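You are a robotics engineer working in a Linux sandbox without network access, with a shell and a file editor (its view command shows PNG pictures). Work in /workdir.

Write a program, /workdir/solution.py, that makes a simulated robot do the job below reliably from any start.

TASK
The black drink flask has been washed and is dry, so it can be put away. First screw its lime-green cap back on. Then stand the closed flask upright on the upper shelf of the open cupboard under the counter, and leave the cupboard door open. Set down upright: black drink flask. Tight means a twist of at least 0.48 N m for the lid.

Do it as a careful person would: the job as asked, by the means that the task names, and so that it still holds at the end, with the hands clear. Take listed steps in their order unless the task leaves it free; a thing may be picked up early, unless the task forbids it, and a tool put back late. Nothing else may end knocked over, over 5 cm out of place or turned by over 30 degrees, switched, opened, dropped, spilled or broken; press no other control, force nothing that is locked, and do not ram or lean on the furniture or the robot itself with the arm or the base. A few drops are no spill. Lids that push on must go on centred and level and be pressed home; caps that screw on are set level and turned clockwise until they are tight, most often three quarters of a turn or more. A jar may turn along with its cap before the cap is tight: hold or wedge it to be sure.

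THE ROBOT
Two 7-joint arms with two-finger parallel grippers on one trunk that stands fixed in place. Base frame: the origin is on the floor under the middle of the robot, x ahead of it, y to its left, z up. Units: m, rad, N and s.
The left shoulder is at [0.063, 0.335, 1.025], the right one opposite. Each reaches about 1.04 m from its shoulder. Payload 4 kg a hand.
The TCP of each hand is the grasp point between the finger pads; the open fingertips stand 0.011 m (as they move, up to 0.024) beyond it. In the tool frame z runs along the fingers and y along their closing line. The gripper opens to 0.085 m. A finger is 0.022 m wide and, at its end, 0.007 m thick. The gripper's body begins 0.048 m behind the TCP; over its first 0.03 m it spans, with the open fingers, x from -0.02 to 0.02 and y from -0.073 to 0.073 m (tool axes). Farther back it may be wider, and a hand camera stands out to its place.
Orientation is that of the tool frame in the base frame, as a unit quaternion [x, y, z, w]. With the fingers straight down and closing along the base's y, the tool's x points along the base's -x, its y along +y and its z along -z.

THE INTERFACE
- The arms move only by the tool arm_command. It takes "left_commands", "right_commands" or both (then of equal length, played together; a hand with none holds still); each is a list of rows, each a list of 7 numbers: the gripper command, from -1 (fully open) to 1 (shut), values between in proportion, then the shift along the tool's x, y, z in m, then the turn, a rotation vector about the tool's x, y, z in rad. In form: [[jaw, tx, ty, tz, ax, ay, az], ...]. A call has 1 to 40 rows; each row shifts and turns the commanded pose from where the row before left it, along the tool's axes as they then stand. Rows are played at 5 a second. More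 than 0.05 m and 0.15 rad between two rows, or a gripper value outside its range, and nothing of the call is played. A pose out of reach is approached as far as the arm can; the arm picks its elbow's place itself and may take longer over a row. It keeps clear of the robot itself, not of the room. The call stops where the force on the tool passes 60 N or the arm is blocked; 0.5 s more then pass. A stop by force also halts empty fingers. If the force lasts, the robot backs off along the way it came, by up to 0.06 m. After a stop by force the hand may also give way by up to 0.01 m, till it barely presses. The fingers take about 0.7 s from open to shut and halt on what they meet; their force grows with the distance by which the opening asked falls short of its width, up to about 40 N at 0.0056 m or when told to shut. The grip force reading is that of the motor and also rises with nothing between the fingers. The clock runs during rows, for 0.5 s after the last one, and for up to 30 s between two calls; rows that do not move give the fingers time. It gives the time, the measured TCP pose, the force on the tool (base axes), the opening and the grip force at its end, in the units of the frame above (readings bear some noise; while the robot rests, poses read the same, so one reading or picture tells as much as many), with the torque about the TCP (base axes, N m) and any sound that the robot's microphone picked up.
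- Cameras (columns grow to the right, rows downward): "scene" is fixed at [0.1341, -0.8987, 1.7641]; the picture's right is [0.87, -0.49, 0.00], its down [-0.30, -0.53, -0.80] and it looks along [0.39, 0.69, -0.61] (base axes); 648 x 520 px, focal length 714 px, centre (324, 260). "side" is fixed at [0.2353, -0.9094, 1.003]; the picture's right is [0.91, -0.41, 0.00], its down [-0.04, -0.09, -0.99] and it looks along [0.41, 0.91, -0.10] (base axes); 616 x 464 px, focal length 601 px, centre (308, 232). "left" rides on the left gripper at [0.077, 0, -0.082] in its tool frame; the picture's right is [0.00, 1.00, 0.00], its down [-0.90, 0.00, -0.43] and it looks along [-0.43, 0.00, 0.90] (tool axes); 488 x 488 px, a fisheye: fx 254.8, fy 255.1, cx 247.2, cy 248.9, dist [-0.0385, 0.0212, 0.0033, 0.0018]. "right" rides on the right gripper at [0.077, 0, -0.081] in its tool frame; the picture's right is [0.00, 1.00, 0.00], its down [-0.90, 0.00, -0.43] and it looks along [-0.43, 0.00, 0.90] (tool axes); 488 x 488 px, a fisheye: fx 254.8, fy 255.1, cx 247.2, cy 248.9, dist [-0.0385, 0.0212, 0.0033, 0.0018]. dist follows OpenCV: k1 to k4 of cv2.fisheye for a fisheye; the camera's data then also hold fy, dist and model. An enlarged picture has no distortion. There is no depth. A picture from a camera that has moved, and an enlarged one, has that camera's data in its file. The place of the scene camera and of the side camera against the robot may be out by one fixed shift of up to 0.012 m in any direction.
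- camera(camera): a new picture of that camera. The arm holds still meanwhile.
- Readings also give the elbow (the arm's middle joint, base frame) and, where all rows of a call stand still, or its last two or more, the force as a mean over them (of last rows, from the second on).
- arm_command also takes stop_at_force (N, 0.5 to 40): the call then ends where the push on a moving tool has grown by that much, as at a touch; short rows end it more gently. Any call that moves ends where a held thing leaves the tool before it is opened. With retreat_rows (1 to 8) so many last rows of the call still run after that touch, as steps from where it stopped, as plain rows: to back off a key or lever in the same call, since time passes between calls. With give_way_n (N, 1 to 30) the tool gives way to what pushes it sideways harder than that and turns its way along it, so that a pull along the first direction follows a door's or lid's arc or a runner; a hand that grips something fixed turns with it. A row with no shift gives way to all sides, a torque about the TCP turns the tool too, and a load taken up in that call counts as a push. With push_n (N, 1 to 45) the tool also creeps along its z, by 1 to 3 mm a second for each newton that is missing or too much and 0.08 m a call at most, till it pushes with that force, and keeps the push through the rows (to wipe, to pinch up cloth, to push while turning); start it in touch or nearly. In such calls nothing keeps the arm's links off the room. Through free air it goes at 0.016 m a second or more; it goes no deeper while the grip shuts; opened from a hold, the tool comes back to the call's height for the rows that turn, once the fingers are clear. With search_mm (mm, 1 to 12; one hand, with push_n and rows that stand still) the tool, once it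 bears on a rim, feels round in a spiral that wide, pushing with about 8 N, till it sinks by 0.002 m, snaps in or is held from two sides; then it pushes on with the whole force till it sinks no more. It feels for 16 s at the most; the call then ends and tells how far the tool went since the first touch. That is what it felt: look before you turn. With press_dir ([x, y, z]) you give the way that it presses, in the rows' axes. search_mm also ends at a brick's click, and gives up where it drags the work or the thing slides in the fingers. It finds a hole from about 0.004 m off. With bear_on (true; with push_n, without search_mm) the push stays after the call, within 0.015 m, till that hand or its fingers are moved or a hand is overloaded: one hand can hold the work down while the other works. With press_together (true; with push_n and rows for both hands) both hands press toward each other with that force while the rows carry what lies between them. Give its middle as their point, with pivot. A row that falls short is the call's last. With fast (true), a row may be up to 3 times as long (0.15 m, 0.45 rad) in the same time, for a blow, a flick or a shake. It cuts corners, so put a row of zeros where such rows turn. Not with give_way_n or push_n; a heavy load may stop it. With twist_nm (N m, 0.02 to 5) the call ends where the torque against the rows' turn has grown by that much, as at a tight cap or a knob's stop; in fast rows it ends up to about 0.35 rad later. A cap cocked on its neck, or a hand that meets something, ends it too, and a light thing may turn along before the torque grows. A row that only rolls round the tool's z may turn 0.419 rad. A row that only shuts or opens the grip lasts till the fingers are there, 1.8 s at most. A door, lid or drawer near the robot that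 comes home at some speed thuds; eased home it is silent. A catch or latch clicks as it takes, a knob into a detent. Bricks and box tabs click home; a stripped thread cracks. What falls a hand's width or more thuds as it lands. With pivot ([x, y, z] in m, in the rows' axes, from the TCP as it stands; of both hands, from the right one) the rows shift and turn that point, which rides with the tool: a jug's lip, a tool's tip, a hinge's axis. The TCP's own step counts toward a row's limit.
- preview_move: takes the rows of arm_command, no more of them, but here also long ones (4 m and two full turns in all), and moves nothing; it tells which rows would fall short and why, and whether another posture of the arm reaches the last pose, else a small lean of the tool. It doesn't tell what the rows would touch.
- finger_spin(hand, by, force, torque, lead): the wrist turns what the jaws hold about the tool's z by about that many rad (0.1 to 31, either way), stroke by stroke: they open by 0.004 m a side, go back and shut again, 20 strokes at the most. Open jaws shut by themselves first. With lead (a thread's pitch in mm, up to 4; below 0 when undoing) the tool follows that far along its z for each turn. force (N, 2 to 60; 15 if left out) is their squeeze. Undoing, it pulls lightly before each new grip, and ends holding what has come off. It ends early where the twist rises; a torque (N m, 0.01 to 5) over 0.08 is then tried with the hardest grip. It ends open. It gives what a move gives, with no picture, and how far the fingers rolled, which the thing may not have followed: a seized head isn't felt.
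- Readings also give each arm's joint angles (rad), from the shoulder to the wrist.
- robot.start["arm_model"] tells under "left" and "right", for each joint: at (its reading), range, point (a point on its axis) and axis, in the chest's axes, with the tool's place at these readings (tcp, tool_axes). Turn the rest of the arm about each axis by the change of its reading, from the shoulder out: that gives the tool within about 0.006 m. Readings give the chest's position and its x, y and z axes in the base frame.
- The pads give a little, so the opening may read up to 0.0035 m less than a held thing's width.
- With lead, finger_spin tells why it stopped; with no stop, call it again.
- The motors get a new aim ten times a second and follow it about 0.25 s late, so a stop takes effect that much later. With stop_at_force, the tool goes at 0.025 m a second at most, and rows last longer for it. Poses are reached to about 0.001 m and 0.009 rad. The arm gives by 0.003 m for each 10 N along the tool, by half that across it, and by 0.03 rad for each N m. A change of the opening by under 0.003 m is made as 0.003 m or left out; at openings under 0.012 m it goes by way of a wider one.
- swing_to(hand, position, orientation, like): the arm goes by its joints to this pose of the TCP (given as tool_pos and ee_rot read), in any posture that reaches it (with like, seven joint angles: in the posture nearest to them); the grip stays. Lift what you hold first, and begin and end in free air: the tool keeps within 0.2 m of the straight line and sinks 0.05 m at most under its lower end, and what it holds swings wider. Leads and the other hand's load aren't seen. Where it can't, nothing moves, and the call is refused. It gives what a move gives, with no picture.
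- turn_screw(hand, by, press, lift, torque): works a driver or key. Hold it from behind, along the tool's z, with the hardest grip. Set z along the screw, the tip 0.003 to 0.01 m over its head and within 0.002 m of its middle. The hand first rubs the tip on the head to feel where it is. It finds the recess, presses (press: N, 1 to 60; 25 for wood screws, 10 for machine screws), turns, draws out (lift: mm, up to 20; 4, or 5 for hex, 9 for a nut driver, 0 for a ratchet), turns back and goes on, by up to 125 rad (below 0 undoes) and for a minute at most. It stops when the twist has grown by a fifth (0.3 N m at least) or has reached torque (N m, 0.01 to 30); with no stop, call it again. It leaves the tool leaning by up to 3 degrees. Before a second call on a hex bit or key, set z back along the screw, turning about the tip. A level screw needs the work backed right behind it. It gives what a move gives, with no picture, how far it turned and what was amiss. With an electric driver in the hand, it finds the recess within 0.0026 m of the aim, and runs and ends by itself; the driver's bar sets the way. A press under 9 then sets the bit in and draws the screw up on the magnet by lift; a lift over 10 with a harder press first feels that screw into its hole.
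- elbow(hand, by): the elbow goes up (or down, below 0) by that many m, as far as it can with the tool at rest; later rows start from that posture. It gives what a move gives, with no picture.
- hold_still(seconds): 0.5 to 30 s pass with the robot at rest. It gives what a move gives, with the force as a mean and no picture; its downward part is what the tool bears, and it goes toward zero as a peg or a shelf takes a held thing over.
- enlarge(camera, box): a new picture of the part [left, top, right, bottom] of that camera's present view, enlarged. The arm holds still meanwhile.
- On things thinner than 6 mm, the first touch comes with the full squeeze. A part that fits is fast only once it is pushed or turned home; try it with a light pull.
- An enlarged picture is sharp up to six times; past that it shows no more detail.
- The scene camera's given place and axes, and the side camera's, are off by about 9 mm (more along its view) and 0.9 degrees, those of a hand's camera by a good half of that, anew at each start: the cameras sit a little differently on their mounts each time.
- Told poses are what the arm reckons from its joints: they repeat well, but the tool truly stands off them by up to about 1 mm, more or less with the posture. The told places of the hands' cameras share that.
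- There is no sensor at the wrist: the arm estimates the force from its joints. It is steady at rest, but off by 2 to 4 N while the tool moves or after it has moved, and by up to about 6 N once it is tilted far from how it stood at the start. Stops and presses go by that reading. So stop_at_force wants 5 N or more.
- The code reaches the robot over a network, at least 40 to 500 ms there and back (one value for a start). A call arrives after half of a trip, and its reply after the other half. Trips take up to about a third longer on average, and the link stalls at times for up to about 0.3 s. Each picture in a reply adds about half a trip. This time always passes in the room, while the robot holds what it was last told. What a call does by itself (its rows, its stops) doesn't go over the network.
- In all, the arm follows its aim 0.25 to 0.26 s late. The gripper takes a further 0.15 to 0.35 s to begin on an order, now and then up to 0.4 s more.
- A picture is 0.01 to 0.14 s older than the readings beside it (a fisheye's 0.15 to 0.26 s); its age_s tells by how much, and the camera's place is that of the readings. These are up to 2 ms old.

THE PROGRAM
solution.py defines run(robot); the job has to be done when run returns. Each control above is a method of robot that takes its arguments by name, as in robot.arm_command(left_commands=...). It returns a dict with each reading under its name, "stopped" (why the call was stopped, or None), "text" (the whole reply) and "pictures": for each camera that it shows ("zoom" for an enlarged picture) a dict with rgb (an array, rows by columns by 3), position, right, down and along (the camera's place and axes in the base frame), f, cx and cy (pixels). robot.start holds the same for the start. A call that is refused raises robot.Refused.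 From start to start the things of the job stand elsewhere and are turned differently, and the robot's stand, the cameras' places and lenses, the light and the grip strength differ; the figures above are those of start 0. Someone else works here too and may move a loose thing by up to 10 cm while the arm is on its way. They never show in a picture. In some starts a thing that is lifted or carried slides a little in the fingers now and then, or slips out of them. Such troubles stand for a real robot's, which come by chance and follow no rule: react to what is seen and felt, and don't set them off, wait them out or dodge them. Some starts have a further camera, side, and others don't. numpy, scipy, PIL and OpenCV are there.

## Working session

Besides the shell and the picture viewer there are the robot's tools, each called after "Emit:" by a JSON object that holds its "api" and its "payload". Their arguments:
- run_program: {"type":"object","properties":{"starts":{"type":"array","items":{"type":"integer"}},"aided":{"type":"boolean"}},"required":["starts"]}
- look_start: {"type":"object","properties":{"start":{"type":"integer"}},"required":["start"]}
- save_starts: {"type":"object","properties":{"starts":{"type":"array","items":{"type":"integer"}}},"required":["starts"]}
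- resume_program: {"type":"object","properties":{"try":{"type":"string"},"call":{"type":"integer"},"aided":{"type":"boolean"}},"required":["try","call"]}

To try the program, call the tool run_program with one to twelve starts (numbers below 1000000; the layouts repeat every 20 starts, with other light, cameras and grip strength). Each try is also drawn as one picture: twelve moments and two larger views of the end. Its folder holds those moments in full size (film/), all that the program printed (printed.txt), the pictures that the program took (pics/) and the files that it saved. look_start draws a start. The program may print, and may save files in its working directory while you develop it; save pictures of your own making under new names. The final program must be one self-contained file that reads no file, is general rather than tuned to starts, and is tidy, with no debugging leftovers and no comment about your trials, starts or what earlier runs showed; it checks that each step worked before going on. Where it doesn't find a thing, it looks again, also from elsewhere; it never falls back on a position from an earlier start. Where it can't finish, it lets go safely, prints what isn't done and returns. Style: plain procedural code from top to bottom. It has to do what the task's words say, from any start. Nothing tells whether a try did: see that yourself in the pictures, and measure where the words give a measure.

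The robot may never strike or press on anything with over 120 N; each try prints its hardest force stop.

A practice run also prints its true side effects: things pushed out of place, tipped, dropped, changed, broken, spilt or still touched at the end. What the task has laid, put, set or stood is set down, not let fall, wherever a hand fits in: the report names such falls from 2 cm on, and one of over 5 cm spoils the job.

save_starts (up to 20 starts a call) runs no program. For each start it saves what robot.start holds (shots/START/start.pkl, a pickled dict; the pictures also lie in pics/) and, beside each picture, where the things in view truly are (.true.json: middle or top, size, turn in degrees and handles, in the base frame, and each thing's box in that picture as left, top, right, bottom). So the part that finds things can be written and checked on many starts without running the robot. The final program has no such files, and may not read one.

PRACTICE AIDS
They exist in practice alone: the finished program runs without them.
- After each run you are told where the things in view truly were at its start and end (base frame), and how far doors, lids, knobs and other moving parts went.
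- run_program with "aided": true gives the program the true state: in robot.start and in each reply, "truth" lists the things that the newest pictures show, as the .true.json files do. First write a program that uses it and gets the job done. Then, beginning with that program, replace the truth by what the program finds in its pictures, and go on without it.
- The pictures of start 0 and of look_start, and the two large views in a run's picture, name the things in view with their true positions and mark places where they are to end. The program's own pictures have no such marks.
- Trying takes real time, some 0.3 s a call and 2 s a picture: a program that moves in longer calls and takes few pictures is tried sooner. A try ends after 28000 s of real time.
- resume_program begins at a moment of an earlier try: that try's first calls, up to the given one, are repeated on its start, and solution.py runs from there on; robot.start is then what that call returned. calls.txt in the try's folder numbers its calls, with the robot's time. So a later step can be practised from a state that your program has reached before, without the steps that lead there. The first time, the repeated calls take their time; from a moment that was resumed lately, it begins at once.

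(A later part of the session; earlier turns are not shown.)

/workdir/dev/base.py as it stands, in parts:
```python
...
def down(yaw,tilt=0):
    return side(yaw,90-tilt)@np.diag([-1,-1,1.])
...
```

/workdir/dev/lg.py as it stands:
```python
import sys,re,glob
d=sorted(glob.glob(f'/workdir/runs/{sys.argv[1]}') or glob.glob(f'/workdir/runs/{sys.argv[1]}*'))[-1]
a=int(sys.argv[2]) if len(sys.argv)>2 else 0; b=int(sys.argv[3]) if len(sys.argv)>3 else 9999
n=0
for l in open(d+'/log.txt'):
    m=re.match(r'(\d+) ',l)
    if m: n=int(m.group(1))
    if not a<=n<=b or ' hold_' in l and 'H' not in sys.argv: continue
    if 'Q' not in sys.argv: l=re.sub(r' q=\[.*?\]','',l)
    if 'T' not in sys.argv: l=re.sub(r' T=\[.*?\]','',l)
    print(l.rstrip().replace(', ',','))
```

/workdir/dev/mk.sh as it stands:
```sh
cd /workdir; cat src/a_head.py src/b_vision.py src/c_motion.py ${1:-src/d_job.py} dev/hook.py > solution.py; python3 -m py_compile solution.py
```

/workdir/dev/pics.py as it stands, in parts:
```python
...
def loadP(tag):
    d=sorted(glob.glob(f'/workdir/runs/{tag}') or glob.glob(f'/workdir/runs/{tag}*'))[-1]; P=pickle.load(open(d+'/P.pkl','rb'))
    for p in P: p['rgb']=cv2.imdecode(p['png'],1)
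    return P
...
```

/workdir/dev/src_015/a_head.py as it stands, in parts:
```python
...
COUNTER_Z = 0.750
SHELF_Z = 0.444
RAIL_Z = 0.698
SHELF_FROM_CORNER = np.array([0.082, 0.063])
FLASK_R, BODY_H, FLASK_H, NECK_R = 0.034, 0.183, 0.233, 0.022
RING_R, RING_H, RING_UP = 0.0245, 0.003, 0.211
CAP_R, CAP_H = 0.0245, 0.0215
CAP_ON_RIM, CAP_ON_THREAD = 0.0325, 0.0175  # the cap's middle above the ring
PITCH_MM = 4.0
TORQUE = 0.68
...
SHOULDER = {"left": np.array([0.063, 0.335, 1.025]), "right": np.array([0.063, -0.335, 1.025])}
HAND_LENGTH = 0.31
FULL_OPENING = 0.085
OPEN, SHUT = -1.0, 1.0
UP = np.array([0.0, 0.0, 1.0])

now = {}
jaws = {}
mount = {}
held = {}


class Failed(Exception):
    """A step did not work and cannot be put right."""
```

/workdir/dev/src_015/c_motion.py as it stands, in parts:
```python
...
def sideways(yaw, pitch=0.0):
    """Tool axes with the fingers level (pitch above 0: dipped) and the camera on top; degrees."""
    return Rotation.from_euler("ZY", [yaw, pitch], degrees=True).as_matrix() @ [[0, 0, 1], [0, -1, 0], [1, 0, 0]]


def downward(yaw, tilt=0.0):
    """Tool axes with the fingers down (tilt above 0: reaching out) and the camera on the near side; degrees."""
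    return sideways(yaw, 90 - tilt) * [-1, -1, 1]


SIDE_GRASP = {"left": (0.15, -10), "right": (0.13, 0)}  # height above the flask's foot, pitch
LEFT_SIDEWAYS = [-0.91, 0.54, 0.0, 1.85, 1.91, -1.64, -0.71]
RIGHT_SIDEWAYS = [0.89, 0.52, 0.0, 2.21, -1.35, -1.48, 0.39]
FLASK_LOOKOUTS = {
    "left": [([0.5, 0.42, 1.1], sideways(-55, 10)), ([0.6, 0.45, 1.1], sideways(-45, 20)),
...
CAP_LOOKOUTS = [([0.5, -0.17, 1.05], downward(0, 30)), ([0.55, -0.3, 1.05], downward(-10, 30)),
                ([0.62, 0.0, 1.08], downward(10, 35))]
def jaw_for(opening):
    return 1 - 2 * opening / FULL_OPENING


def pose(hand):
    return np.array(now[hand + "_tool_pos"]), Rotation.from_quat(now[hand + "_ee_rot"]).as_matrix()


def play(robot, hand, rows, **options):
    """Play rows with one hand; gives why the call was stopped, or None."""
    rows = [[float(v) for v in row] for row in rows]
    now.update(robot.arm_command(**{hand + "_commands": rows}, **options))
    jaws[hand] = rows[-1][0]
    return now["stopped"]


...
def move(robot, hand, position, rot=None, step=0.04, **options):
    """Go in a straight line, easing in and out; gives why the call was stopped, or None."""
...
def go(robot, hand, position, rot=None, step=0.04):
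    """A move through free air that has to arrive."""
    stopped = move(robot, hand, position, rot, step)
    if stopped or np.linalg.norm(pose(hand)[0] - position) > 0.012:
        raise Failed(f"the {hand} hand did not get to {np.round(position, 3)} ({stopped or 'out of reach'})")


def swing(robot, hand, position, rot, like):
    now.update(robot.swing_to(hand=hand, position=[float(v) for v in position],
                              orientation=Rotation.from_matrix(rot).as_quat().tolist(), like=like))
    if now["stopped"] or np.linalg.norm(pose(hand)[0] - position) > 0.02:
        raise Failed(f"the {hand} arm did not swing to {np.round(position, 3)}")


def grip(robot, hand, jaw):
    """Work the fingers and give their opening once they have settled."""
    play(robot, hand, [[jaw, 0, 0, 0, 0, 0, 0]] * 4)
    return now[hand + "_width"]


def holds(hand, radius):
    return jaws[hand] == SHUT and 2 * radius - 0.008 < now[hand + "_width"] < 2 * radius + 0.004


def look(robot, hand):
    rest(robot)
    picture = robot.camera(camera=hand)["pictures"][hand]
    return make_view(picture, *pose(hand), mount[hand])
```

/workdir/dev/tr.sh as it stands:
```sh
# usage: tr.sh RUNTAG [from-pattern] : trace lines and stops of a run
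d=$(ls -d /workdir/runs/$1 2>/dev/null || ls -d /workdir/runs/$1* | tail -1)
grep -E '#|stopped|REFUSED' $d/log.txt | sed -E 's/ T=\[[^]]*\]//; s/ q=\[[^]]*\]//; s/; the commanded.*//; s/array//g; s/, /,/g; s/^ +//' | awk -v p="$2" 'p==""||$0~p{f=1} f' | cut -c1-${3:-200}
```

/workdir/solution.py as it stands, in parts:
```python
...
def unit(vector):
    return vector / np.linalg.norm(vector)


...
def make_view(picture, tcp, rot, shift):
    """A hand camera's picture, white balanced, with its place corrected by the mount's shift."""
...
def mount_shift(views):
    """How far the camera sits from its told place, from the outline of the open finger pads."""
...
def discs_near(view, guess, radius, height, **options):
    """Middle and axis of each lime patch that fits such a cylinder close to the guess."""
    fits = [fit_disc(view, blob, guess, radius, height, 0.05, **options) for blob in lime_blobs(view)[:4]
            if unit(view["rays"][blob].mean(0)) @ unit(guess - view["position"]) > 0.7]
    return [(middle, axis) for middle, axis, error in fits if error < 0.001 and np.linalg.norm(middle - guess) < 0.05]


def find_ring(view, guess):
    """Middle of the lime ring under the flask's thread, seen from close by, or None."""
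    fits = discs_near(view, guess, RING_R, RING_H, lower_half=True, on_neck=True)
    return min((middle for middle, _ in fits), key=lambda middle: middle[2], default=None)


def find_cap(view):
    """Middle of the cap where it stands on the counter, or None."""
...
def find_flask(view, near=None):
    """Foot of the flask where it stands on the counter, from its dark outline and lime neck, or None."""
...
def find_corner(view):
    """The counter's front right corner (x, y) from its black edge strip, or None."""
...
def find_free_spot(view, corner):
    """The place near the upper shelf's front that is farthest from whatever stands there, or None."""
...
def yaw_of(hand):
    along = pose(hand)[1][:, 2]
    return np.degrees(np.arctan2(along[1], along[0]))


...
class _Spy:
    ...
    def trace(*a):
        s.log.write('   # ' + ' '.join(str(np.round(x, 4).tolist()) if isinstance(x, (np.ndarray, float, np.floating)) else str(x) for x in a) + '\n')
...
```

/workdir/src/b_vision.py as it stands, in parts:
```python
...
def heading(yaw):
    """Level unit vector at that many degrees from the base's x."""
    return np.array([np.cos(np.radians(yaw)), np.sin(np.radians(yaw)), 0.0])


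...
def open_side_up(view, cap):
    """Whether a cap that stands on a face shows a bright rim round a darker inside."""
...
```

```bash
cd /workdir && python3 - <<'EOF'
p='src/a_head.py'; s=open(p).read()
s=s.replace('''RAIL_Z = 0.698
SHELF_FROM_CORNER = np.array([0.082, 0.063])
FLASK_R, BODY_H, FLASK_H, NECK_R = 0.034, 0.183, 0.233, 0.022
''','''SHELF_FROM_CORNER = np.array([0.082, 0.063])  # the shelf's front right corner from the counter's
FLASK_R, BODY_H, NECK_R = 0.034, 0.183, 0.022
''')
s=s.replace('''HAND_LENGTH = 0.31
''','''WRIST_REACH, HAND_LENGTH = 0.7, 0.31
''')
s=s.replace('''now = {}
jaws = {}
mount = {}
held = {}
''','''now = {}  # the latest readings
jaws = {}  # each hand's last gripper command
mount = {}  # how far each hand's camera sits from its told place
held = {}  # for a hand that holds the flask, where its ring was in the tool's axes when it was gripped
''')
open(p,'w').write(s)

p='src/c_motion.py'; s=open(p).read()
s=s.replace('''"right": (0.13, 0)}  # height above the flask's foot, pitch
''','''"right": (0.122, 0)}  # height above the flask's foot, pitch
CAP_TILT = 35
CAP_DEPTH = 0.013  # how far beyond the TCP the cap's middle is held
''')
s=s.replace('''FLASK_LOOKOUTS = {''','''RIGHT_DOWNWARD = [0.18, 0.11, -0.36, 1.88, 0.44, 0.74, 2.36]
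RIGHT_STEEP = [0.18, 0.11, -0.36, 1.88, 0.44, 0.9, -0.78]
FLASK_LOOKOUTS = {''')
s=s.replace('''def play(robot''','''def hand_yaw(hand):
    return yaw_of(pose(hand)[1][:, 2])


def play(robot''')
s=s.replace('''def swing(robot''','''def rise(robot, hand, height):
    position = pose(hand)[0]
    if position[2] < height - 0.005:
        go(robot, hand, np.r_[position[:2], height])


def swing(robot''')
s=s.replace('''    """Work the fingers and give their opening once they have settled."""
    play(robot, hand, [[jaw, 0, 0, 0, 0, 0, 0]] * 4)
    return now[hand + "_width"]
''','''    """Work the fingers and give them time to settle."""
    if jaw != jaws[hand]:
        play(robot, hand, [[jaw, 0, 0, 0, 0, 0, 0]] * 4)
''')
open(p,'w').write(s)
EOF
cat > src/d_job.py <<'EOF'
# ---------------------------------------------------------------- handling the flask

def beside(hand, foot, yaw, back=0.0):
    """Pose of a hand that grips the flask from the side, or stands back from it."""
    height, pitch = SIDE_GRASP[hand]
    return foot + height * UP - (back - 0.003) * heading(yaw), sideways(yaw, pitch)


def yaw_in_reach(hand, foot, yaw):
    """The yaw nearest to the one asked for at which that hand reaches the flask."""
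    for yaw in np.linspace(yaw, yaw_of(foot - SHOULDER[hand]), 10):
        position, rot = beside(hand, foot, yaw)
        if np.linalg.norm(position - HAND_LENGTH * rot[:, 2] - SHOULDER[hand]) < WRIST_REACH:
            break
    return yaw


def back_off(robot, hand, distance):
    """Open the fingers and draw them straight back from the flask."""
    grip(robot, hand, OPEN)
    held.pop(hand, None)
    go(robot, hand, pose(hand)[0] - distance * heading(hand_yaw(hand)), step=0.02)


def search_flask(robot, hand):
    """Look for the flask from where the hand is, then from other places; gives its foot."""
    for place in [None] + FLASK_LOOKOUTS[hand]:
        if place is not None:
            rise(robot, hand, 1.08)
            go(robot, hand, *place)
        foot = find_flask(look(robot, hand))
        if foot is not None:
            return foot
    raise Failed("the flask is not to be seen standing on the counter")


def take_flask(robot, hand, foot, yaw):
    """Close in on the standing flask, looking again at each step, and grip it; gives its foot."""
    stand_offs, allowed = (0.14, 0.06, 0.025, 0.0), (0.02, 0.008, 0.006, 0.004)
    grip(robot, hand, OPEN)
    stage = 0
    for _ in range(24):
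        if stage == 0:
            yaw = yaw_in_reach(hand, foot, yaw)
        position, rot = beside(hand, foot, yaw, stand_offs[stage])
        if pose(hand)[0][2] > position[2] + 0.1:
            go(robot, hand, np.r_[position[:2], max(pose(hand)[0][2], 1.08)], rot)
        go(robot, hand, position, rot, 0.04 if stage == 0 else 0.02)
        view = look(robot, hand)
        if stage < 2:
            seen = find_flask(view, foot)
        else:
            ring = find_ring(view, foot + RING_UP * UP)
            standing = ring is not None and abs(ring[2] - COUNTER_Z - RING_UP) < 0.005
            seen = np.r_[ring[:2], COUNTER_Z] if standing else None
        trace("take", hand, stage, seen)
        if seen is not None and np.linalg.norm(seen - foot) < allowed[stage]:
            foot, stage = seen, stage + 1
            if stage < len(stand_offs):
                continue
            grip(robot, hand, SHUT)
            view = look(robot, hand)
            ring = find_ring(view, foot + RING_UP * UP)
            if holds(hand, FLASK_R) and ring is not None:
                held[hand] = (ring - view["tcp"]) @ view["rot"]
                return np.r_[ring[:2], COUNTER_Z]
            stage -= 1
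        trace("! take again", hand, stage, None if seen is None else seen - foot)
        if stage > 0:
            back_off(robot, hand, stand_offs[0] - stand_offs[stage])
        foot = seen if seen is not None else search_flask(robot, hand)
        stage = 0
    raise Failed("the flask could not be gripped")


def flask_slide(robot, hand):
    """How far the flask's neck has moved in the hand (base axes); infinite if it is lost."""
    view = look(robot, hand)
    expected = view["tcp"] + view["rot"] @ held[hand]
    ring = find_ring(view, expected) if holds(hand, FLASK_R) else None
    trace("slide", hand, None if ring is None else (ring - expected) * 1000)
    return np.full(3, np.inf) if ring is None else ring - expected


def lower(robot, hand, floor):
    """Lower the hand until the flask stands on the surface at that height; tells whether it touched."""
    goal = np.r_[pose(hand)[0][:2], floor + SIDE_GRASP[hand][0] - 0.008]
    return move(robot, hand, goal, step=0.005, stop_at_force=7) is not None


def regrasp(robot, hand):
    """Stand a flask that has slid on the counter and take it afresh; gives its foot."""
    if now[hand + "_width"] > 0.02:
        lower(robot, hand, COUNTER_Z)
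    back_off(robot, hand, 0.1)
    return take_flask(robot, hand, search_flask(robot, hand), hand_yaw(hand))


def carry_flask(robot, foot, goal, yaw, lift=0.01):
    """Carry the flask low over the counter with the left hand and stand it down, still held; gives its foot."""
    yaw = yaw_in_reach("left", goal, yaw)
    for _ in range(6):
        start_yaw = hand_yaw("left")
        legs = int(np.ceil(np.linalg.norm(goal - foot) / 0.08))
        for share in np.linspace(0, 1, legs + 1):
            place = foot + share * (goal - foot) + lift * UP
            stopped = move(robot, "left", *beside("left", place, start_yaw + share * (yaw - start_yaw)), step=0.015)
            if stopped or np.linalg.norm(flask_slide(robot, "left")) > 0.003:
                break
        else:
            lower(robot, "left", COUNTER_Z)
            slide = flask_slide(robot, "left")
            if np.linalg.norm(slide) < 0.002:
                position, rot = pose("left")
                return np.r_[(position + rot @ held["left"] + slide)[:2], COUNTER_Z]
        foot = regrasp(robot, "left")
        if np.linalg.norm(goal - foot) < 0.008 and abs(yaw - hand_yaw("left")) < 5:
            return foot
    raise Failed("the flask keeps slipping in the fingers")


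def carry_to_shelf(robot, corner, foot, spot):
    """Carry the flask with the right hand over the counter's edge, down and in to just above the spot.

    The hand makes up for what the flask slides down in the fingers, as far as there is room under the
    counter. If it slides more or meets something, it is brought back. Tells whether it got there.
    """
    edge, high, low = corner[0], COUNTER_Z + 0.01, SHELF_Z + 0.009
    inward = np.interp(spot[1] - corner[1], [0.16, 0.39], [-20, 0])
    free, guarded = {"step": 0.03}, {"step": 0.005, "stop_at_force": 8}
    # Each stop on the way: the flask's foot, the hand's yaw, the pace and the slide that can be put up with.
    way = [([foot[0], foot[1], high], hand_yaw("right"), {"step": 0.01}, 0.003),
           ([edge - 0.06, foot[1], high], -25, free, 0.025),
           ([edge - 0.06, spot[1], low], -25, free, 0.025),
           ([edge + 0.038, spot[1], low], inward, free, 0.025),
           ([edge + 0.078, spot[1], low], inward, guarded, 0.04),
           ([spot[0], spot[1], low], inward, guarded, 0.04)]
    sag = 0.0
    for reached, (place, yaw, pace, allowed) in enumerate(way):
        stopped = move(robot, "right", *beside("right", place + sag * UP, yaw), **pace)
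        slide = flask_slide(robot, "right")
        if stopped or np.linalg.norm(slide[:2]) > 0.016 or -slide[2] > allowed:
            break
        if reached == len(way) - 1:
            return True
        if min(-slide[2], 0.025) > sag + 0.002:
            sag = min(-slide[2], 0.025)
            go(robot, "right", *beside("right", place + sag * UP, yaw), step=0.01)
    trace("! going back", reached, stopped)
    for place, yaw, _, _ in way[1:reached][::-1]:
        go(robot, "right", *beside("right", place + sag * UP, yaw), step=0.03)
    if reached > 0:
        sag = min(abs(flask_slide(robot, "right")[2]), 0.08) + 0.01
        for place, yaw, _, _ in (way[1], way[0]):
            go(robot, "right", *beside("right", place + sag * UP, yaw), step=0.03)
    return False


# ---------------------------------------------------------------- handling the cap

def search_cap(robot):
    """Look for the cap from above, then from other places; gives its middle and axis."""
    for place in CAP_LOOKOUTS:
        rise(robot, "right", 1.03)
        go(robot, "right", *place)
        found = find_cap(look(robot, "right"))
        if found is not None:
            return found
    found = find_cap(look(robot, "left"))
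    if found is None:
        raise Failed("the cap is not to be seen on the counter")
    return found


def on_side(axis):
    return abs(axis[2]) < 0.5


def around_cap(middle, rot):
    """Pose of the right hand with the cap between its fingertips."""
    return middle + 0.002 * UP - CAP_DEPTH * rot[:, 2], rot


def cap_in_hand(view):
    """Middle and axis of the level cap between the right hand's fingers, or None."""
    guess = view["tcp"] + CAP_DEPTH * view["rot"][:, 2]
    fits = discs_near(view, guess, CAP_R, CAP_H, lean=0.3) if holds("right", CAP_R) else []
    trace("cap in hand", *[(np.round((m - view["tcp"]) @ view["rot"] * 1000, 1), np.round(a, 2)) for m, a in fits])
    return fits[0] if fits else None


def take_cap(robot, cap, axis):
    """Close in on the cap, looking again at each step, and grip it.

    Gives how it was found: "upright", "upside down" or "on its side"; None if it was not gripped.
    """
    lying, posture = on_side(axis), None
    grip(robot, "right", OPEN)
    for above, allowed in ((0.1, 0.02), (0.03, 0.008), (0.0, 0.005)):
        if lying:
            rot = sideways(np.clip((yaw_of(axis) + 67) % 180 - 67, -45, 90), 75)
        else:
            rot = downward(yaw_of(cap - SHOULDER["right"]) - 15, CAP_TILT)
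        position, _ = around_cap(cap + above * UP, rot)
        if above > 0.05:
            go(robot, "right", np.r_[position[:2], max(pose("right")[0][2], position[2])], rot)
        go(robot, "right", position, rot, 0.04 if above > 0.05 else 0.02)
        view = look(robot, "right")
        seen = find_cap(view)
        trace("cap", seen and seen[0], seen and seen[1])
        if seen is None or on_side(seen[1]) != lying or np.linalg.norm(seen[0] - cap) > allowed:
            trace("! cap again")
            return None
        cap, axis = seen
        if above > 0:
            posture = "on its side" if lying else "upside down" if open_side_up(view, cap) else "upright"
    grip(robot, "right", SHUT)
    move(robot, "right", position + 0.012 * UP, step=0.01)
    if posture == "upright":
        found = cap_in_hand(look(robot, "right"))
        good = found and np.linalg.norm(found[0] - cap - 0.012 * UP) < 0.005 and found[1][2] > np.cos(0.12)
    else:
        good = holds("right", CAP_R)
    if not good:
        set_cap_down(robot, cap, rot)
    return posture if good else None


def set_cap_down(robot, middle, rot, jaw=OPEN):
    """Bring the held cap low to that place, let it down onto the counter and let go; tells whether it got there."""
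    position, _ = around_cap(middle, rot)
    arrived = not move(robot, "right", position + 0.015 * UP, rot, step=0.02) and holds("right", CAP_R)
    if arrived:
        move(robot, "right", position - 0.003 * UP, step=0.005, stop_at_force=7)
    grip(robot, "right", jaw if arrived else OPEN)
    return arrived


def tip_cap(robot):
    """Tip a cap that is held on its side towards the hand, past its balance, and let it settle on a face."""
    position, rot = pose("right")
    middle = position + CAP_DEPTH * rot[:, 2]
    set_cap_down(robot, np.r_[middle[:2], COUNTER_Z + CAP_R], sideways(hand_yaw("right"), 28))


def turn_cap_over(robot, place):
    """Turn a cap that is held upside down: a half roll of the hand lays it on its side, a new grip tips it on."""
    yaw = yaw_of(place - SHOULDER["right"])
    lying = np.r_[place[:2], COUNTER_Z + CAP_R]
    if (move(robot, "right", *around_cap(lying + 0.025 * UP, downward(yaw, CAP_TILT)), step=0.02)
            or play(robot, "right", [[SHUT, 0, 0, 0, 0, 0, -np.pi / 16]] * 16)):
        return
    if set_cap_down(robot, lying, sideways(yaw, CAP_TILT), jaw_for(2 * CAP_R + 0.008)):
        go(robot, "right", *around_cap(lying, sideways(yaw, 75)))
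        grip(robot, "right", SHUT)
        tip_cap(robot)


def cap_miss(robot, ring):
    """How far the held cap's middle is from the ring's, and the cap's axis; None if the cap is gone.

    Each hand's camera tells best what lies across its view, so the two are put together.
    """
    right, left = look(robot, "right"), look(robot, "left")
    found = cap_in_hand(right)
    if found is None:
        return None
    cap, axis = found
    rows, values = [0.1 * np.eye(2)], [0.1 * (cap - ring)[:2]]
    from_left = discs_near(left, cap, CAP_R, CAP_H, lean=0.1, lower_half=True)
    for view, caps in ((right, [cap]), (left, [middle for middle, _ in from_left if abs(middle[2] - cap[2]) < 0.008])):
        neck = find_ring(view, ring)
        if caps and neck is not None and abs(neck[2] - ring[2]) < 0.008:
            across = unit(np.cross(neck - view["position"], UP))[:2]
            rows.append([across])
            values.append([across @ (caps[0] - neck)[:2]])
    miss = np.linalg.lstsq(np.vstack(rows), np.concatenate(values), rcond=None)[0]
    trace("miss", miss * 1000, (cap - ring) * 1000, len(rows))
    return np.r_[miss, cap[2] - ring[2]], axis


def lower_cap(robot, ring):
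    """Bring the held cap level over the neck and let it down onto the thread; tells whether it went down."""
    hover = CAP_ON_RIM + 0.007
    position, rot = pose("right")
    goal, _ = around_cap(ring + (hover + 0.005) * UP, rot)
    if move(robot, "right", np.r_[position[:2], goal[2]], step=0.045) or move(robot, "right", goal, step=0.035):
        return False
    for _ in range(6):
        found = cap_miss(robot, ring)
        if found is None:
            return False
        miss, axis = found
        position, rot = pose("right")
        if np.linalg.norm(miss[:2]) < 0.001 and axis[2] > np.cos(0.06):
            break
        level = Rotation.from_rotvec(np.cross(axis, UP) * (axis[2] < np.cos(0.06))).as_matrix()
        move(robot, "right", ring + hover * UP + level @ (position - ring - miss), level @ rot, step=0.01)
        miss[2] = hover
    position, rot = pose("right")
    seated = position - (miss[2] - CAP_ON_THREAD) * UP
    move(robot, "right", seated - 0.003 * UP, step=0.004, stop_at_force=6)
    trace("above seat", pose("right")[0][2] - seated[2])
    if pose("right")[0][2] > seated[2] + 0.006:
        play(robot, "right", [[SHUT, 0, 0, 0, 0, 0, 0]] * 5, push_n=8, search_mm=4, press_dir=(-UP @ rot).tolist())
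        trace("above seat", pose("right")[0][2] - seated[2])
    return pose("right")[0][2] < seated[2] + 0.006


def cap_on_neck(robot, ring):
    """Where the cap is from the ring as the left camera sees it, and whether it sits square; None if not there."""
    view = look(robot, "left")
    neck = find_ring(view, ring)
    fits = discs_near(view, ring + CAP_ON_THREAD * UP, CAP_R, CAP_H, lean=0.1, on_neck=True)
    trace("cap on", neck, *[((m - ring).round(4), a.round(2)) for m, a in fits])
    if neck is None or not fits or fits[0][0][2] < neck[2] + 0.008:
        return None, False
    offset, axis = fits[0][0] - neck, fits[0][1]
    return offset, np.linalg.norm(offset[:2]) < 0.006 and offset[2] < CAP_ON_THREAD + 0.004 and axis[2] > np.cos(0.1)


def seat_cap(robot, ring):
    """Set the held cap on the flask's thread and let go; tells whether it sits there."""
    taken_at, taken_as = pose("right")
    for _ in range(3):
        if not lower_cap(robot, ring) and holds("right", CAP_R):
            continue
        grip(robot, "right", OPEN)
        position, rot = pose("right")
        go(robot, "right", position + 0.03 * UP - 0.03 * rot[:, 2])
        offset, square = cap_on_neck(robot, ring)
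        if offset is None or square:
            return square
        trace("! cap askew")
        go(robot, "right", *around_cap(ring + offset, taken_as), step=0.01)
        grip(robot, "right", SHUT)
    rise(robot, "right", ring[2] + 0.06)
    move(robot, "right", np.r_[taken_at[:2], ring[2] + 0.06], taken_as)
    set_cap_down(robot, np.r_[(taken_at + CAP_DEPTH * taken_as[:, 2])[:2], COUNTER_Z + CAP_H / 2], taken_as)
    return False


# ---------------------------------------------------------------- the steps of the job

def survey(robot):
    """Raise both hands, work out their cameras' places and find the counter's corner."""
    first = {hand: make_view(robot.start["pictures"][hand], *pose(hand), np.zeros(3)) for hand in SHOULDER}
    go(robot, "right", *CAP_LOOKOUTS[0])
    swing(robot, "left", *FLASK_LOOKOUTS["left"][0], LEFT_SIDEWAYS)
    for hand in SHOULDER:
        mount[hand] = np.zeros(3)
        mount[hand] = mount_shift([look(robot, hand), first[hand]])
    for place in CAP_LOOKOUTS:
        go(robot, "right", *place)
        corner = find_corner(look(robot, "right"))
        if corner is not None:
            return corner
    raise Failed("the counter's edge is not to be seen")


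def put_cap_on(robot, corner):
    """Stand the flask beside the cap, hold it, and set the cap on its neck; gives the flask's foot."""
    foot = take_flask(robot, "left", search_flask(robot, "left"), -55)
    handy = np.array([corner[0] + 0.125, -0.08, COUNTER_Z + CAP_H / 2])
    for _ in range(12):
        cap, axis = search_cap(robot)
        spot = np.array([corner[0] + 0.095, cap[1] + (0.19 if on_side(axis) else 0.14), COUNTER_Z])
        trace("cap", cap, axis, "spot", spot)
        if np.linalg.norm(spot - foot) > 0.015:
            gap = np.linalg.norm((np.linspace(foot, spot, 30) - cap)[:, :2], axis=1).min()
            foot = carry_flask(robot, foot, spot, -70, 0.01 if gap > 0.075 else 2 * (cap[2] - COUNTER_Z) + 0.015)
        if on_side(axis):
            swing(robot, "right", CAP_LOOKOUTS[0][0], sideways(20, 75), RIGHT_STEEP)
        posture = take_cap(robot, cap, axis)
        trace("posture" if posture == "upright" else "! posture", posture)
        if posture == "on its side":
            tip_cap(robot)
        elif posture == "upside down":
            turn_cap_over(robot, np.r_[handy[0], min(cap[1], handy[1])])
        elif posture == "upright" and np.linalg.norm((foot - SHOULDER["right"])[:2]) > 0.84:
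            set_cap_down(robot, handy, downward(hand_yaw("right"), CAP_TILT))
        elif posture == "upright" and seat_cap(robot, foot + RING_UP * UP):
            return foot
        grip(robot, "right", OPEN)
        rise(robot, "right", 1.05)
        go(robot, "right", CAP_LOOKOUTS[0][0])
        swing(robot, "right", *CAP_LOOKOUTS[0], RIGHT_DOWNWARD)
    raise Failed("the cap could not be set on the flask")


def tighten_cap(robot, corner, foot):
    """Bring the flask where the right hand can reach straight down, and screw the cap tight; gives its foot."""
    spot = np.array([min(corner[0] + 0.09, 0.705), -0.22, COUNTER_Z])
    rise(robot, "right", 1.05)
    go(robot, "right", spot + [-0.08, 0, 0.32], downward(0, 15))
    foot = carry_flask(robot, foot, spot, -75)
    ring = foot + RING_UP * UP
    loose, square = cap_on_neck(robot, ring)
    if not square:
        raise Failed("the cap did not stay square on the flask")
    go(robot, "right", ring + (CAP_ON_THREAD + 0.035) * UP, downward(0))
    go(robot, "right", ring + (CAP_ON_THREAD + 0.012) * UP, step=0.01)
    tight = False
    for _ in range(5):
        now.update(robot.finger_spin(hand="right", by=12, force=20, torque=TORQUE, lead=PITCH_MM))
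        trace({k: v for k, v in now.items() if "roll" in k or "stroke" in k}, now["stopped"])
        tight = "torque asked" in (now["stopped"] or "") and abs(now["fingers rolled"]) < 0.15
        if tight:
            break
    play(robot, "right", [[OPEN, 0, 0, 0, 0, 0, 0]] * 4)
    go(robot, "right", ring + 0.06 * UP, step=0.02)
    screwed, square = cap_on_neck(robot, ring)
    if not (tight and square and screwed[2] < loose[2] - 0.001):
        raise Failed("the cap did not screw down tight")
    return foot


def choose_spot(robot, corner):
    """Look into the cupboard with the empty right hand; gives a free place on the upper shelf."""
    for aside, yaw in ((0.29, -15), (0.34, -20), (0.24, -10)):
        outside = corner + [-0.07, aside]
        go(robot, "right", np.r_[outside, pose("right")[0][2]], sideways(-25, 15))
        go(robot, "right", np.r_[outside, 0.58], sideways(yaw, 20))
        spot = find_free_spot(look(robot, "right"), corner)
        if spot is not None:
            go(robot, "right", np.r_[outside, 0.88], sideways(-25, 0))
            return spot
    raise Failed("no free place is to be seen on the shelf")


def put_away(robot, corner, foot):
    """Take the closed flask with the right hand and stand it on the upper shelf."""
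    go(robot, "right", [0.52, -0.2, 1.12])
    back_off(robot, "left", 0.1)
    go(robot, "left", *FLASK_LOOKOUTS["left"][0])
    swing(robot, "right", [0.52, -0.2, 1.1], sideways(-25), RIGHT_SIDEWAYS)
    spot = choose_spot(robot, corner)
    trace("spot", spot)
    foot = take_flask(robot, "right", foot, -25)
    for _ in range(6):
        if carry_to_shelf(robot, corner, foot, spot):
            break
        foot = regrasp(robot, "right")
    else:
        raise Failed("the flask could not be brought into the cupboard")
    if not lower(robot, "right", SHELF_Z):
        raise Failed("the flask did not touch down on the shelf")
    back_off(robot, "right", 0.06)
    ring = find_ring(look(robot, "right"), spot + RING_UP * UP)
    trace("ring on the shelf", ring)
    go(robot, "right", *beside("right", np.r_[corner[0] - 0.06, spot[1:]], -25))
    if ring is None or abs(ring[2] - SHELF_Z - RING_UP) > 0.006 or np.linalg.norm((ring - spot)[:2]) > 0.03:
        raise Failed("the flask is not to be seen upright on the shelf")


def let_go(robot, corner):
    """Set down what the hands still hold, where something bears it, and draw them back."""
    if holds("right", CAP_R):
        position, rot = pose("right")
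        place = np.r_[position[:2], COUNTER_Z + CAP_H / 2]
        if position[2] > COUNTER_Z + 0.1:
            place[1] -= 0.14
            rise(robot, "right", COUNTER_Z + RING_UP + 0.06)
            move(robot, "right", np.r_[place[:2], pose("right")[0][2]])
        set_cap_down(robot, place, rot)
        rise(robot, "right", 1.05)
    for hand in list(held):
        position = pose(hand)[0]
        floor, front = (COUNTER_Z, 0.0) if position[2] > COUNTER_Z else (SHELF_Z, SHELF_FROM_CORNER[0])
        if position[0] > corner[0] + front + 0.02:
            lower(robot, hand, floor)
            back_off(robot, hand, 0.08)
        else:
            print("The flask is still held, as there is nothing under it to stand it on.")


def run(robot):
    now.update(robot.start)
    jaws.update(left=OPEN, right=OPEN)
    held.clear()
    corner, to_do = None, "the cap is not on tight and the flask is not put away"
    try:
        corner = survey(robot)
        trace("corner", corner)
        foot = put_cap_on(robot, corner)
        foot = tighten_cap(robot, corner, foot)
        to_do = "the flask is closed but not put away"
        put_away(robot, corner, foot)
        print("Done: the cap is tight and the flask stands on the upper shelf.")
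    except (Failed, robot.Refused) as why:
        print(f"Not done: {to_do} ({why}).")
        try:
            let_go(robot, corner)
        except (Failed, robot.Refused) as why:
            print(f"The hands are not clear ({why}).")
EOF
sh dev/mk.sh && python3 -m pyflakes solution.py 2>/dev/null | grep -v trace
```

```text
(no output)
```

Emit:
{"api": "run_program", "payload": {"starts": [4]}}

```text
start 4: the program ran to its end; ended at 305 s after 156 calls; force stops 0; side effects: none; picture: runs/016_start4/film.png
truly, at the start (base frame, m): black drink bottle middle [0.665, 0.287, 0.866], turned 139.0 degrees
truly, at the end (base frame, m): black drink bottle middle [0.752, -0.121, 0.56], turned 128.0 degrees; lid middle [0.752, -0.121, 0.669], turned 4.0 degrees; right counter cupboard door middle [0.423, -0.405, 0.434], turned to 105.0 degrees (shut 0.0, open 108.0); paper cup middle [0.839, 0.085, 0.5], turned -90.0 degrees; red-label pastry middle [0.895, -0.145, 0.762], turned -78.0 degrees; orange date cake pack middle [0.9, -0.24, 0.763], turned -10.0 degrees; mooncake middle [0.814, 0.198, 0.46], turned -90.0 degrees; mooncake middle [0.912, 0.0, 0.766], turned -82.0 degrees; hand brush middle [0.819, -0.107, 0.207], turned -90.0 degrees
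truly, parts that move: right counter cupboard door turns from 0 (shut) to 108 (open) degrees: 105 at the start, 105 to 105 on the way, 105 at the end
Done: the cap is tight and the flask stands on the upper shelf.
```

```bash
cd /workdir && python3 dev/ev.py 016; sh dev/tr.sh 016_start4 "cap \[" 160 | head -90
```

```text
016_start4 | spin4.328 | spin0.017 | 136/p39:slide r[-2,0,-13] | 140/p40:slide r[-3,2,-14] | 143/p41:slide r[-3,1,-14] | 146/p42:slide r[-3,0,-15] | 150/p43:slide r[-2,1,-16] || Done: the cap is tight and the flask stands on the upper shelf.awk: warning: escape sequence `\[' treated as plain `['
awk: cmd. line:1: (FILENAME=- FNR=1) fatal: invalid regexp: unbalanced [: /cap [/
```

```bash
cd /workdir && cat > dev/mkres.py <<'EOF'
# usage: mkres.py TAG 'python body'  -> solution.py whose run() starts from a resumed state
import sys,re,glob,textwrap,py_compile
sys.path.insert(0,'/workdir/dev')
from pics import loadP
tag,body=sys.argv[1],sys.argv[2]
P=loadP(tag); m={}
for p in P:
    if 'mount' in p: m[p['hand']]=p['mount'].tolist()
corner=re.search(r'# corner (\[.*\])',open(glob.glob(f'/workdir/runs/{tag}')[0]+'/log.txt').read()).group(1)
s=''.join(open('/workdir/src/'+f).read() for f in ('a_head.py','b_vision.py','c_motion.py','d_job.py'))
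s+=f'''

def run(robot):
    now.update(robot.start)
    mount.update({{k: np.array(v) for k, v in {m!r}.items()}})
    corner = np.array({corner})
    foot = None
    for hand in SHOULDER:
        jaws[hand] = SHUT if now[hand + "_width"] < 0.07 else OPEN
    for hand in SHOULDER:
        if holds(hand, FLASK_R):
            view = look(robot, hand)
            ring = find_ring(view, view["tcp"] + (RING_UP - SIDE_GRASP[hand][0]) * UP)
            held[hand] = (ring - view["tcp"]) @ view["rot"]
            foot = ring - RING_UP * UP
    try:
{textwrap.indent(textwrap.dedent(body).strip(),' '*8)}
    except (Failed, robot.Refused) as why:
        print("Not done", why)
        let_go(robot, corner)
'''
open('/workdir/solution.py','w').write(s+open('/workdir/dev/hook.py').read()); py_compile.compile('/workdir/solution.py',doraise=True)
EOF
python3 dev/mkres.py 015_start4 '
globals()["take_flask_"] = take_flask
first = [foot]
first[0][2] = COUNTER_Z
globals()["search_flask_"] = search_flask
globals()["search_flask"] = lambda r, h: None if first else search_flask_(r, h)
globals()["take_flask"] = lambda r, h, f, y: first.pop() if first else take_flask_(r, h, f, y)
put_cap_on(robot, corner)
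'; grep -n -E '^(8[5-9]|90)' runs/015_start4/calls.txt | cut -c1-120
```

```text
85:85 138.0 s arm_command
86:86 140.2 s arm_command
87:87 143.0 s arm_command
88:88 144.8 s arm_command
89:89 146.3 s hold_still
90:90 146.8 s camera
```

Emit:
{"api": "resume_program", "payload": {"try": "015_start4", "call": 88}}

```text
start 4: the program crashed; ended at 187 s after 26 calls; force stops 0; side effects: flask is still touched; flask/cap is still touched; picture: runs/017_start4/film.png
truly, at the start (base frame, m): black drink bottle middle [0.665, 0.287, 0.866], turned 139.0 degrees
truly, at the end (base frame, m): black drink bottle middle [0.688, 0.162, 0.867], turned 124.0 degrees; lid middle [0.665, 0.025, 0.773], turned 37.0 degrees; mooncake middle [0.912, 0.0, 0.766], turned -82.0 degrees; mooncake middle [0.92, 0.15, 0.766], turned -65.0 degrees; red-label pastry middle [0.895, -0.145, 0.762], turned -78.0 degrees; blue-label pastry middle [0.925, 0.319, 0.766], turned -95.0 degrees; mooncake middle [0.975, -0.03, 0.784], turned -90.0 degrees; clear display tub middle [0.993, 0.068, 0.787], turned -90.0 degrees; mooncake middle [1.001, -0.03, 0.784], turned -90.0 degrees; orange date cake pack middle [0.9, -0.24, 0.763], turned -10.0 degrees; mooncake middle [1.027, -0.03, 0.784], turned -90.0 degrees; blue-label pastry middle [0.925, 0.422, 0.766], turned -89.0 degrees; mooncake middle [1.05, 0.14, 0.766], turned -105.0 degrees; mooncake middle [1.053, -0.03, 0.784], turned -90.0 degrees; blue-label pastry middle [1.033, 0.319, 0.766], turned -86.0 degrees; cardboard stock tray middle [0.98, 0.42, 0.775], turned -90.0 degrees
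Traceback (most recent call last):
  File "solution.py", line 963, in run
    try: _run(s)
         ~~~~^^^
  File "solution.py", line 929, in run
    put_cap_on(robot, corner)
    ~~~~~~~~~~^^^^^^^^^^^^^^^
  File "solution.py", line 790, in put_cap_on
    turn_cap_over(robot, np.r_[handy[0], min(cap[1], handy[1])])
    ~~~~~~~~~~~~~^^^^^^^^^^^^^^^^^^^^^^^^^^^^^^^^^^^^^^^^^^^^^^^
  File "solution.py", line 659, in turn_cap_over
    yaw = yaw_of(place - SHOULDER["right"])
                 ~~~~~~^~~~~~~~~~~~~~~~~~~
ValueError: operands could not be broadcast together with shapes (2,) (3,)
```

```bash
cd /workdir && python3 - <<'EOF'
p='src/d_job.py'; s=open(p).read()
s=s.replace('''    handy = np.array([corner[0] + 0.125, -0.08, COUNTER_Z + CAP_H / 2])
''','')
s=s.replace('''        trace("cap", cap, axis, "spot", spot)
''','''        handy = np.array([corner[0] + 0.125, min(cap[1], -0.08), COUNTER_Z + CAP_H / 2])
        trace("cap", cap, axis, "spot", spot)
''')
s=s.replace("turn_cap_over(robot, np.r_[handy[0], min(cap[1], handy[1])])","turn_cap_over(robot, handy)")
open(p,'w').write(s)
EOF
cat > dev/r_cap.txt <<'EOF'
globals()["take_flask_"] = take_flask
first = [foot]
first[0][2] = COUNTER_Z
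globals()["search_flask_"] = search_flask
globals()["search_flask"] = lambda r, h: None if first else search_flask_(r, h)
globals()["take_flask"] = lambda r, h, f, y: first.pop() if first else take_flask_(r, h, f, y)
put_cap_on(robot, corner)
EOF
python3 dev/mkres.py 015_start4 "$(cat dev/r_cap.txt)"; wc -l solution.py src/*
```

```text
  966 solution.py
   40 src/a_head.py
  270 src/b_vision.py
  101 src/c_motion.py
  495 src/d_job.py
 1872 total
```

Emit:
{"api": "resume_program", "payload": {"try": "015_start4", "call": 88}}

```text
start 4: the program ran to its end; ended at 220 s after 40 calls; force stops 0; side effects: none; picture: runs/018_start4/film.png
truly, at the start (base frame, m): black drink bottle middle [0.665, 0.287, 0.866], turned 139.0 degrees
truly, at the end (base frame, m): black drink bottle middle [0.687, 0.164, 0.866], turned 124.0 degrees; lid middle [0.762, -0.054, 0.761], turned -123.0 degrees; red-label pastry middle [0.895, -0.145, 0.762], turned -78.0 degrees; mooncake middle [0.912, 0.0, 0.766], turned -82.0 degrees; orange date cake pack middle [0.9, -0.24, 0.763], turned -10.0 degrees; mooncake middle [0.975, -0.03, 0.784], turned -90.0 degrees; mooncake middle [0.92, 0.15, 0.766], turned -65.0 degrees; mooncake middle [1.001, -0.03, 0.784], turned -90.0 degrees; blue-label pastry middle [0.925, 0.319, 0.766], turned -95.0 degrees; mooncake middle [1.027, -0.03, 0.784], turned -90.0 degrees; yellow egg cake pack middle [0.9, -0.335, 0.763], turned -160.0 degrees; clear display tub middle [0.993, 0.068, 0.787], turned -90.0 degrees; blue-label pastry middle [0.925, 0.422, 0.766], turned -89.0 degrees; mooncake middle [1.053, -0.03, 0.784], turned -90.0 degrees; mooncake middle [1.079, -0.03, 0.784], turned -90.0 degrees;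 box lid middle [1.08, -0.17, 0.792], turned -86.0 degrees
Not done the right hand did not get to [ 0.708 -0.081  1.05 ] (out of reach)
```

```bash
cd /workdir && python3 dev/lg.py 018_start4 18 90 Q | sed -E "s/\['head pan,tilt: \[[^]]*\]',?//" | cut -c1-260
```

```text
18 camera right pic5
   # cap [0.6633,0.0244,0.7611] [-0.0,-0.0,1.0]
19 arm_c r t=176.6 p=[0.6565,0.0216,0.8032] w=0.0851 g=0.1 F=[-0.1,-0.4,-2.6] q=[0.67,0.86,0.09,1.58,0.88,0.17,1.96]  ]
21 camera right pic6
   # cap [0.6633,0.0247,0.7614] [-0.0,0.0,1.0]
22 arm_c r t=180.7 p=[0.6562,0.0228,0.774] w=0.0851 g=0.0 F=[-0.5,0.7,-3.3] q=[0.71,0.92,0.15,1.58,0.89,0.12,1.91]  ]
24 camera right pic7
   # cap [0.6634,0.0246,0.7613] [-0.0,0.0,1.0]
25 arm_c r t=185.5 p=[0.6562,0.0228,0.7745] w=0.0493 g=23.7 F=[-0.4,0.3,-3.1] q=[0.71,0.92,0.15,1.58,0.89,0.12,1.91]  ]
26 arm_c r t=187.3 p=[0.6556,0.0228,0.7854] w=0.0493 g=24.0 F=[-1.0,-0.1,-2.7] q=[0.69,0.9,0.11,1.58,0.89,0.15,1.92]  ]
   # ! posture upside down
27 arm_c r t=190.1 p=[0.7109,-0.0824,0.8135] w=0.0493 g=23.6 F=[-1.3,-0.1,-2.6] q=[0.24,0.86,-0.21,1.58,0.99,0.17,2.24]  ]
28 arm_c r t=192.8 p=[0.7102,-0.0831,0.8133] w=0.0493 g=23.9 F=[-0.7,-0.1,-1.3] q=[-0.07,1.0,-0.77,1.58,1.62,0.52,3.05]  ['right hand out of reach,approached as far as the arm can: row 7 (row 7: joint 7 at its end (1 is at the shoulder); short by 0.001 m and 0
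29 arm_c r t=197.2 p=[0.7084,-0.0823,0.8005] w=0.0493 g=23.2 F=[-0.9,-0.2,-4.0] q=[0.38,0.93,-0.01,1.87,3.05,0.6,3.08]  ['right hand out of reach,approached as far as the arm can: row 17 (row 17: joint 5,7 at its end (1 is at the shoulder); short by 0.002 m an
30 arm_c r t=199.4 p=[0.7088,-0.0824,0.783] w=0.0493 g=24.0 F=[-1.0,0.7,-1.0] q=[0.39,0.97,0.0,1.86,3.05,0.63,3.08] {'stop_at_force': 7} ]
31 arm_c r t=201.5 p=[0.7081,-0.0828,0.7816] w=0.057 g=0.1 F=[-1.5,1.1,-3.0] q=[0.39,0.97,0.0,1.86,3.05,0.64,3.08]  ]
32 arm_c r t=203.1 p=[0.7094,-0.0809,0.7841] w=0.057 g=0.0 F=[0.1,0.2,-2.4] q=[0.41,0.92,0.04,1.79,3.04,0.4,3.08]  ['right hand out of reach,approached as far as the arm can: row 3 (row 3: joint 5,7 at its end (1 is at the shoulder); short by 0.002 m and 0.122
33 arm_c r t=205.3 p=[0.7093,-0.081,0.7836] w=0.0497 g=24.4 F=[-0.1,0.1,-2.5] q=[0.41,0.92,0.04,1.79,3.04,0.4,3.08]  ]
34 arm_c r t=207.4 p=[0.707,-0.0806,0.7977] w=0.0497 g=23.7 F=[-2.0,0.7,-3.0] q=[0.48,1.0,0.1,1.93,3.06,0.87,3.07]  ]
35 arm_c r t=209.7 p=[0.7081,-0.0814,0.7818] w=0.0497 g=23.6 F=[-0.3,0.4,-1.5] q=[0.48,1.05,0.1,1.92,3.06,0.9,3.06] {'stop_at_force': 7} ]
36 arm_c r t=212.2 p=[0.708,-0.0812,0.7806] w=0.0851 g=0.2 F=[-0.8,0.4,-2.9] q=[0.48,1.05,0.1,1.92,3.06,0.9,3.06]  ]
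37 arm_c r t=213.8 p=[0.7077,-0.0814,0.8483] w=0.0851 g=0.1 F=[-1.9,0.6,-4.1] q=[0.5,0.88,0.13,1.95,3.06,0.77,3.06]  ['right hand out of reach,approached as far as the arm can: row 3 (row 3: joint 5,7 at its end (1 is at the shoulder); short by 0.008 m and 0.0
38 arm_c l t=215.6 p=[0.6888,0.1587,0.9006] w=0.0651 g=23.6 F=[0.5,-2.4,-0.8] q=[-0.38,1.34,-0.28,1.39,1.58,-1.47,-0.41] {'stop_at_force': 7} "stopped in row 4 (left hand): the force on the tool changed by as much as was asked; the commanded pose now lies on t
39 arm_c l t=217.8 p=[0.6888,0.1586,0.9007] w=0.0851 g=0.0 F=[0.5,-1.9,-1.6] q=[-0.38,1.34,-0.28,1.39,1.58,-1.46,-0.41]  ]
40 arm_c l t=219.9 p=[0.6611,0.2336,0.8999] w=0.0851 g=0.0 F=[0.9,-2.8,-0.2] q=[-0.5,1.33,-0.22,1.42,1.67,-1.57,-0.43]  ]
```

View /workdir/runs/018_start4/film.png

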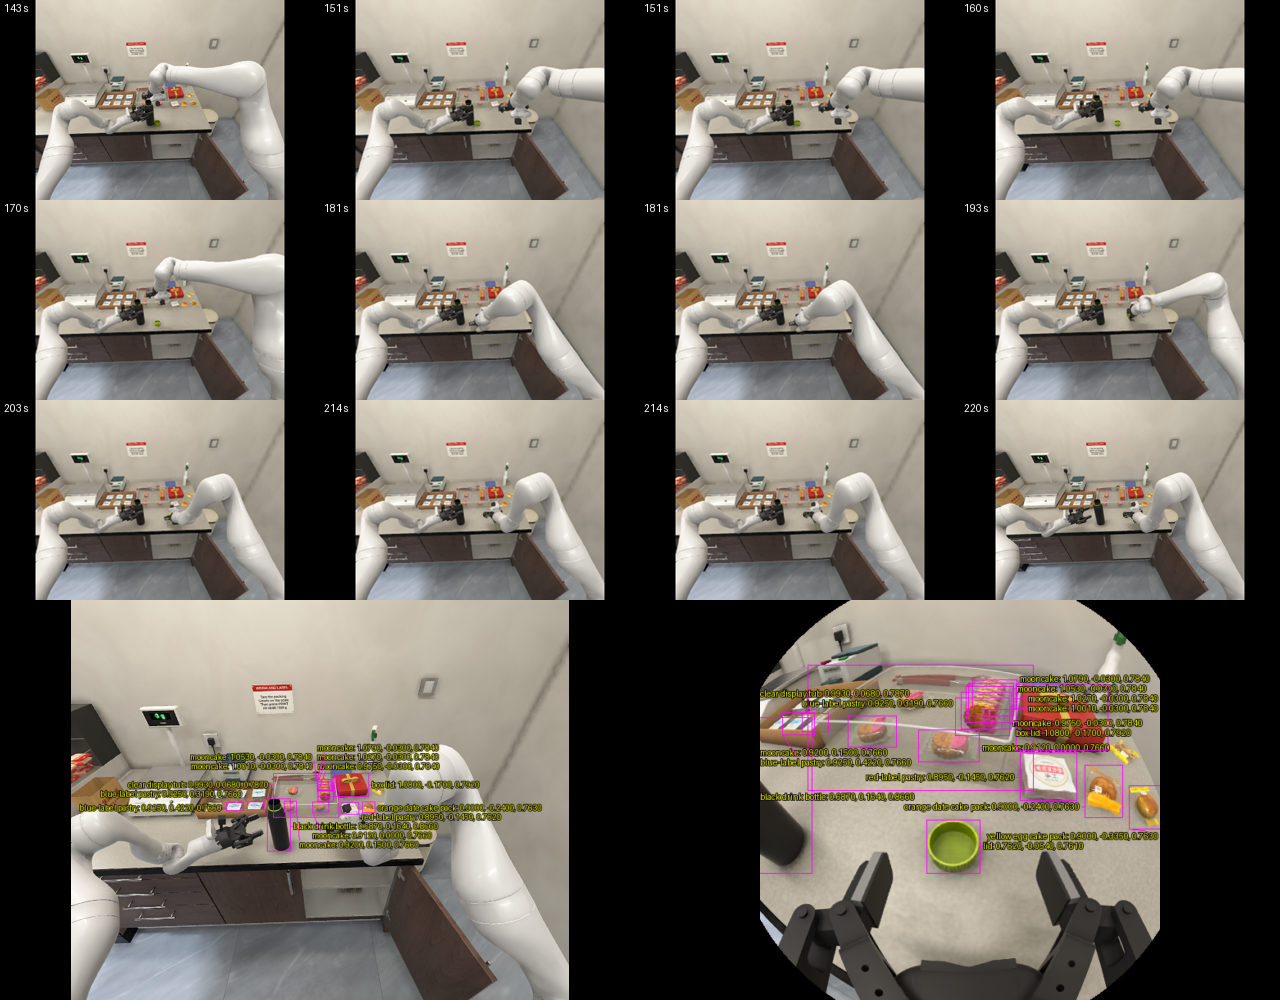

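```bash
cd /workdir && python3 - <<'EOF'
p='src/d_job.py'; s=open(p).read()
s=s.replace("-np.pi / 16]] * 16","np.pi / 16]] * 16")
s=s.replace('''    yaw = yaw_of(place - SHOULDER["right"])
    lying''','''    yaw = yaw_of(place - SHOULDER["right"]) - 15
    lying''')
s=s.replace("min(cap[1], -0.08), COUNTER_Z","min(cap[1] - 0.05, -0.08), COUNTER_Z")
open(p,'w').write(s)
EOF
python3 dev/mkres.py 015_start4 "$(cat dev/r_cap.txt)"
```

```text
(no output)
```

Emit:
{"api": "resume_program", "payload": {"try": "015_start4", "call": 88}}

```text
start 4: the program ran to its end; ended at 356 s after 124 calls; force stops 0; side effects: flask is still touched; picture: runs/019_start4/film.png
truly, at the start (base frame, m): black drink bottle middle [0.665, 0.287, 0.866], turned 139.0 degrees
truly, at the end (base frame, m): black drink bottle middle [0.687, 0.046, 0.867], turned 125.0 degrees; lid middle [0.687, 0.045, 0.979], turned 5.0 degrees; mooncake middle [0.912, 0.0, 0.766], turned -82.0 degrees; mooncake middle [0.92, 0.15, 0.766], turned -65.0 degrees; red-label pastry middle [0.895, -0.145, 0.762], turned -78.0 degrees; mooncake middle [0.975, -0.03, 0.784], turned -90.0 degrees; clear display tub middle [0.993, 0.068, 0.787], turned -90.0 degrees; mooncake middle [1.001, -0.03, 0.784], turned -90.0 degrees; mooncake middle [1.027, -0.03, 0.784], turned -90.0 degrees; orange date cake pack middle [0.9, -0.24, 0.763], turned -10.0 degrees; mooncake middle [1.053, -0.03, 0.784], turned -90.0 degrees; blue-label pastry middle [0.925, 0.319, 0.766], turned -95.0 degrees; mooncake middle [1.05, 0.14, 0.766], turned -105.0 degrees; mooncake middle [1.079, -0.03, 0.784], turned -90.0 degrees; mooncake middle [1.105, -0.03, 0.784], turned -90.0 degrees
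```

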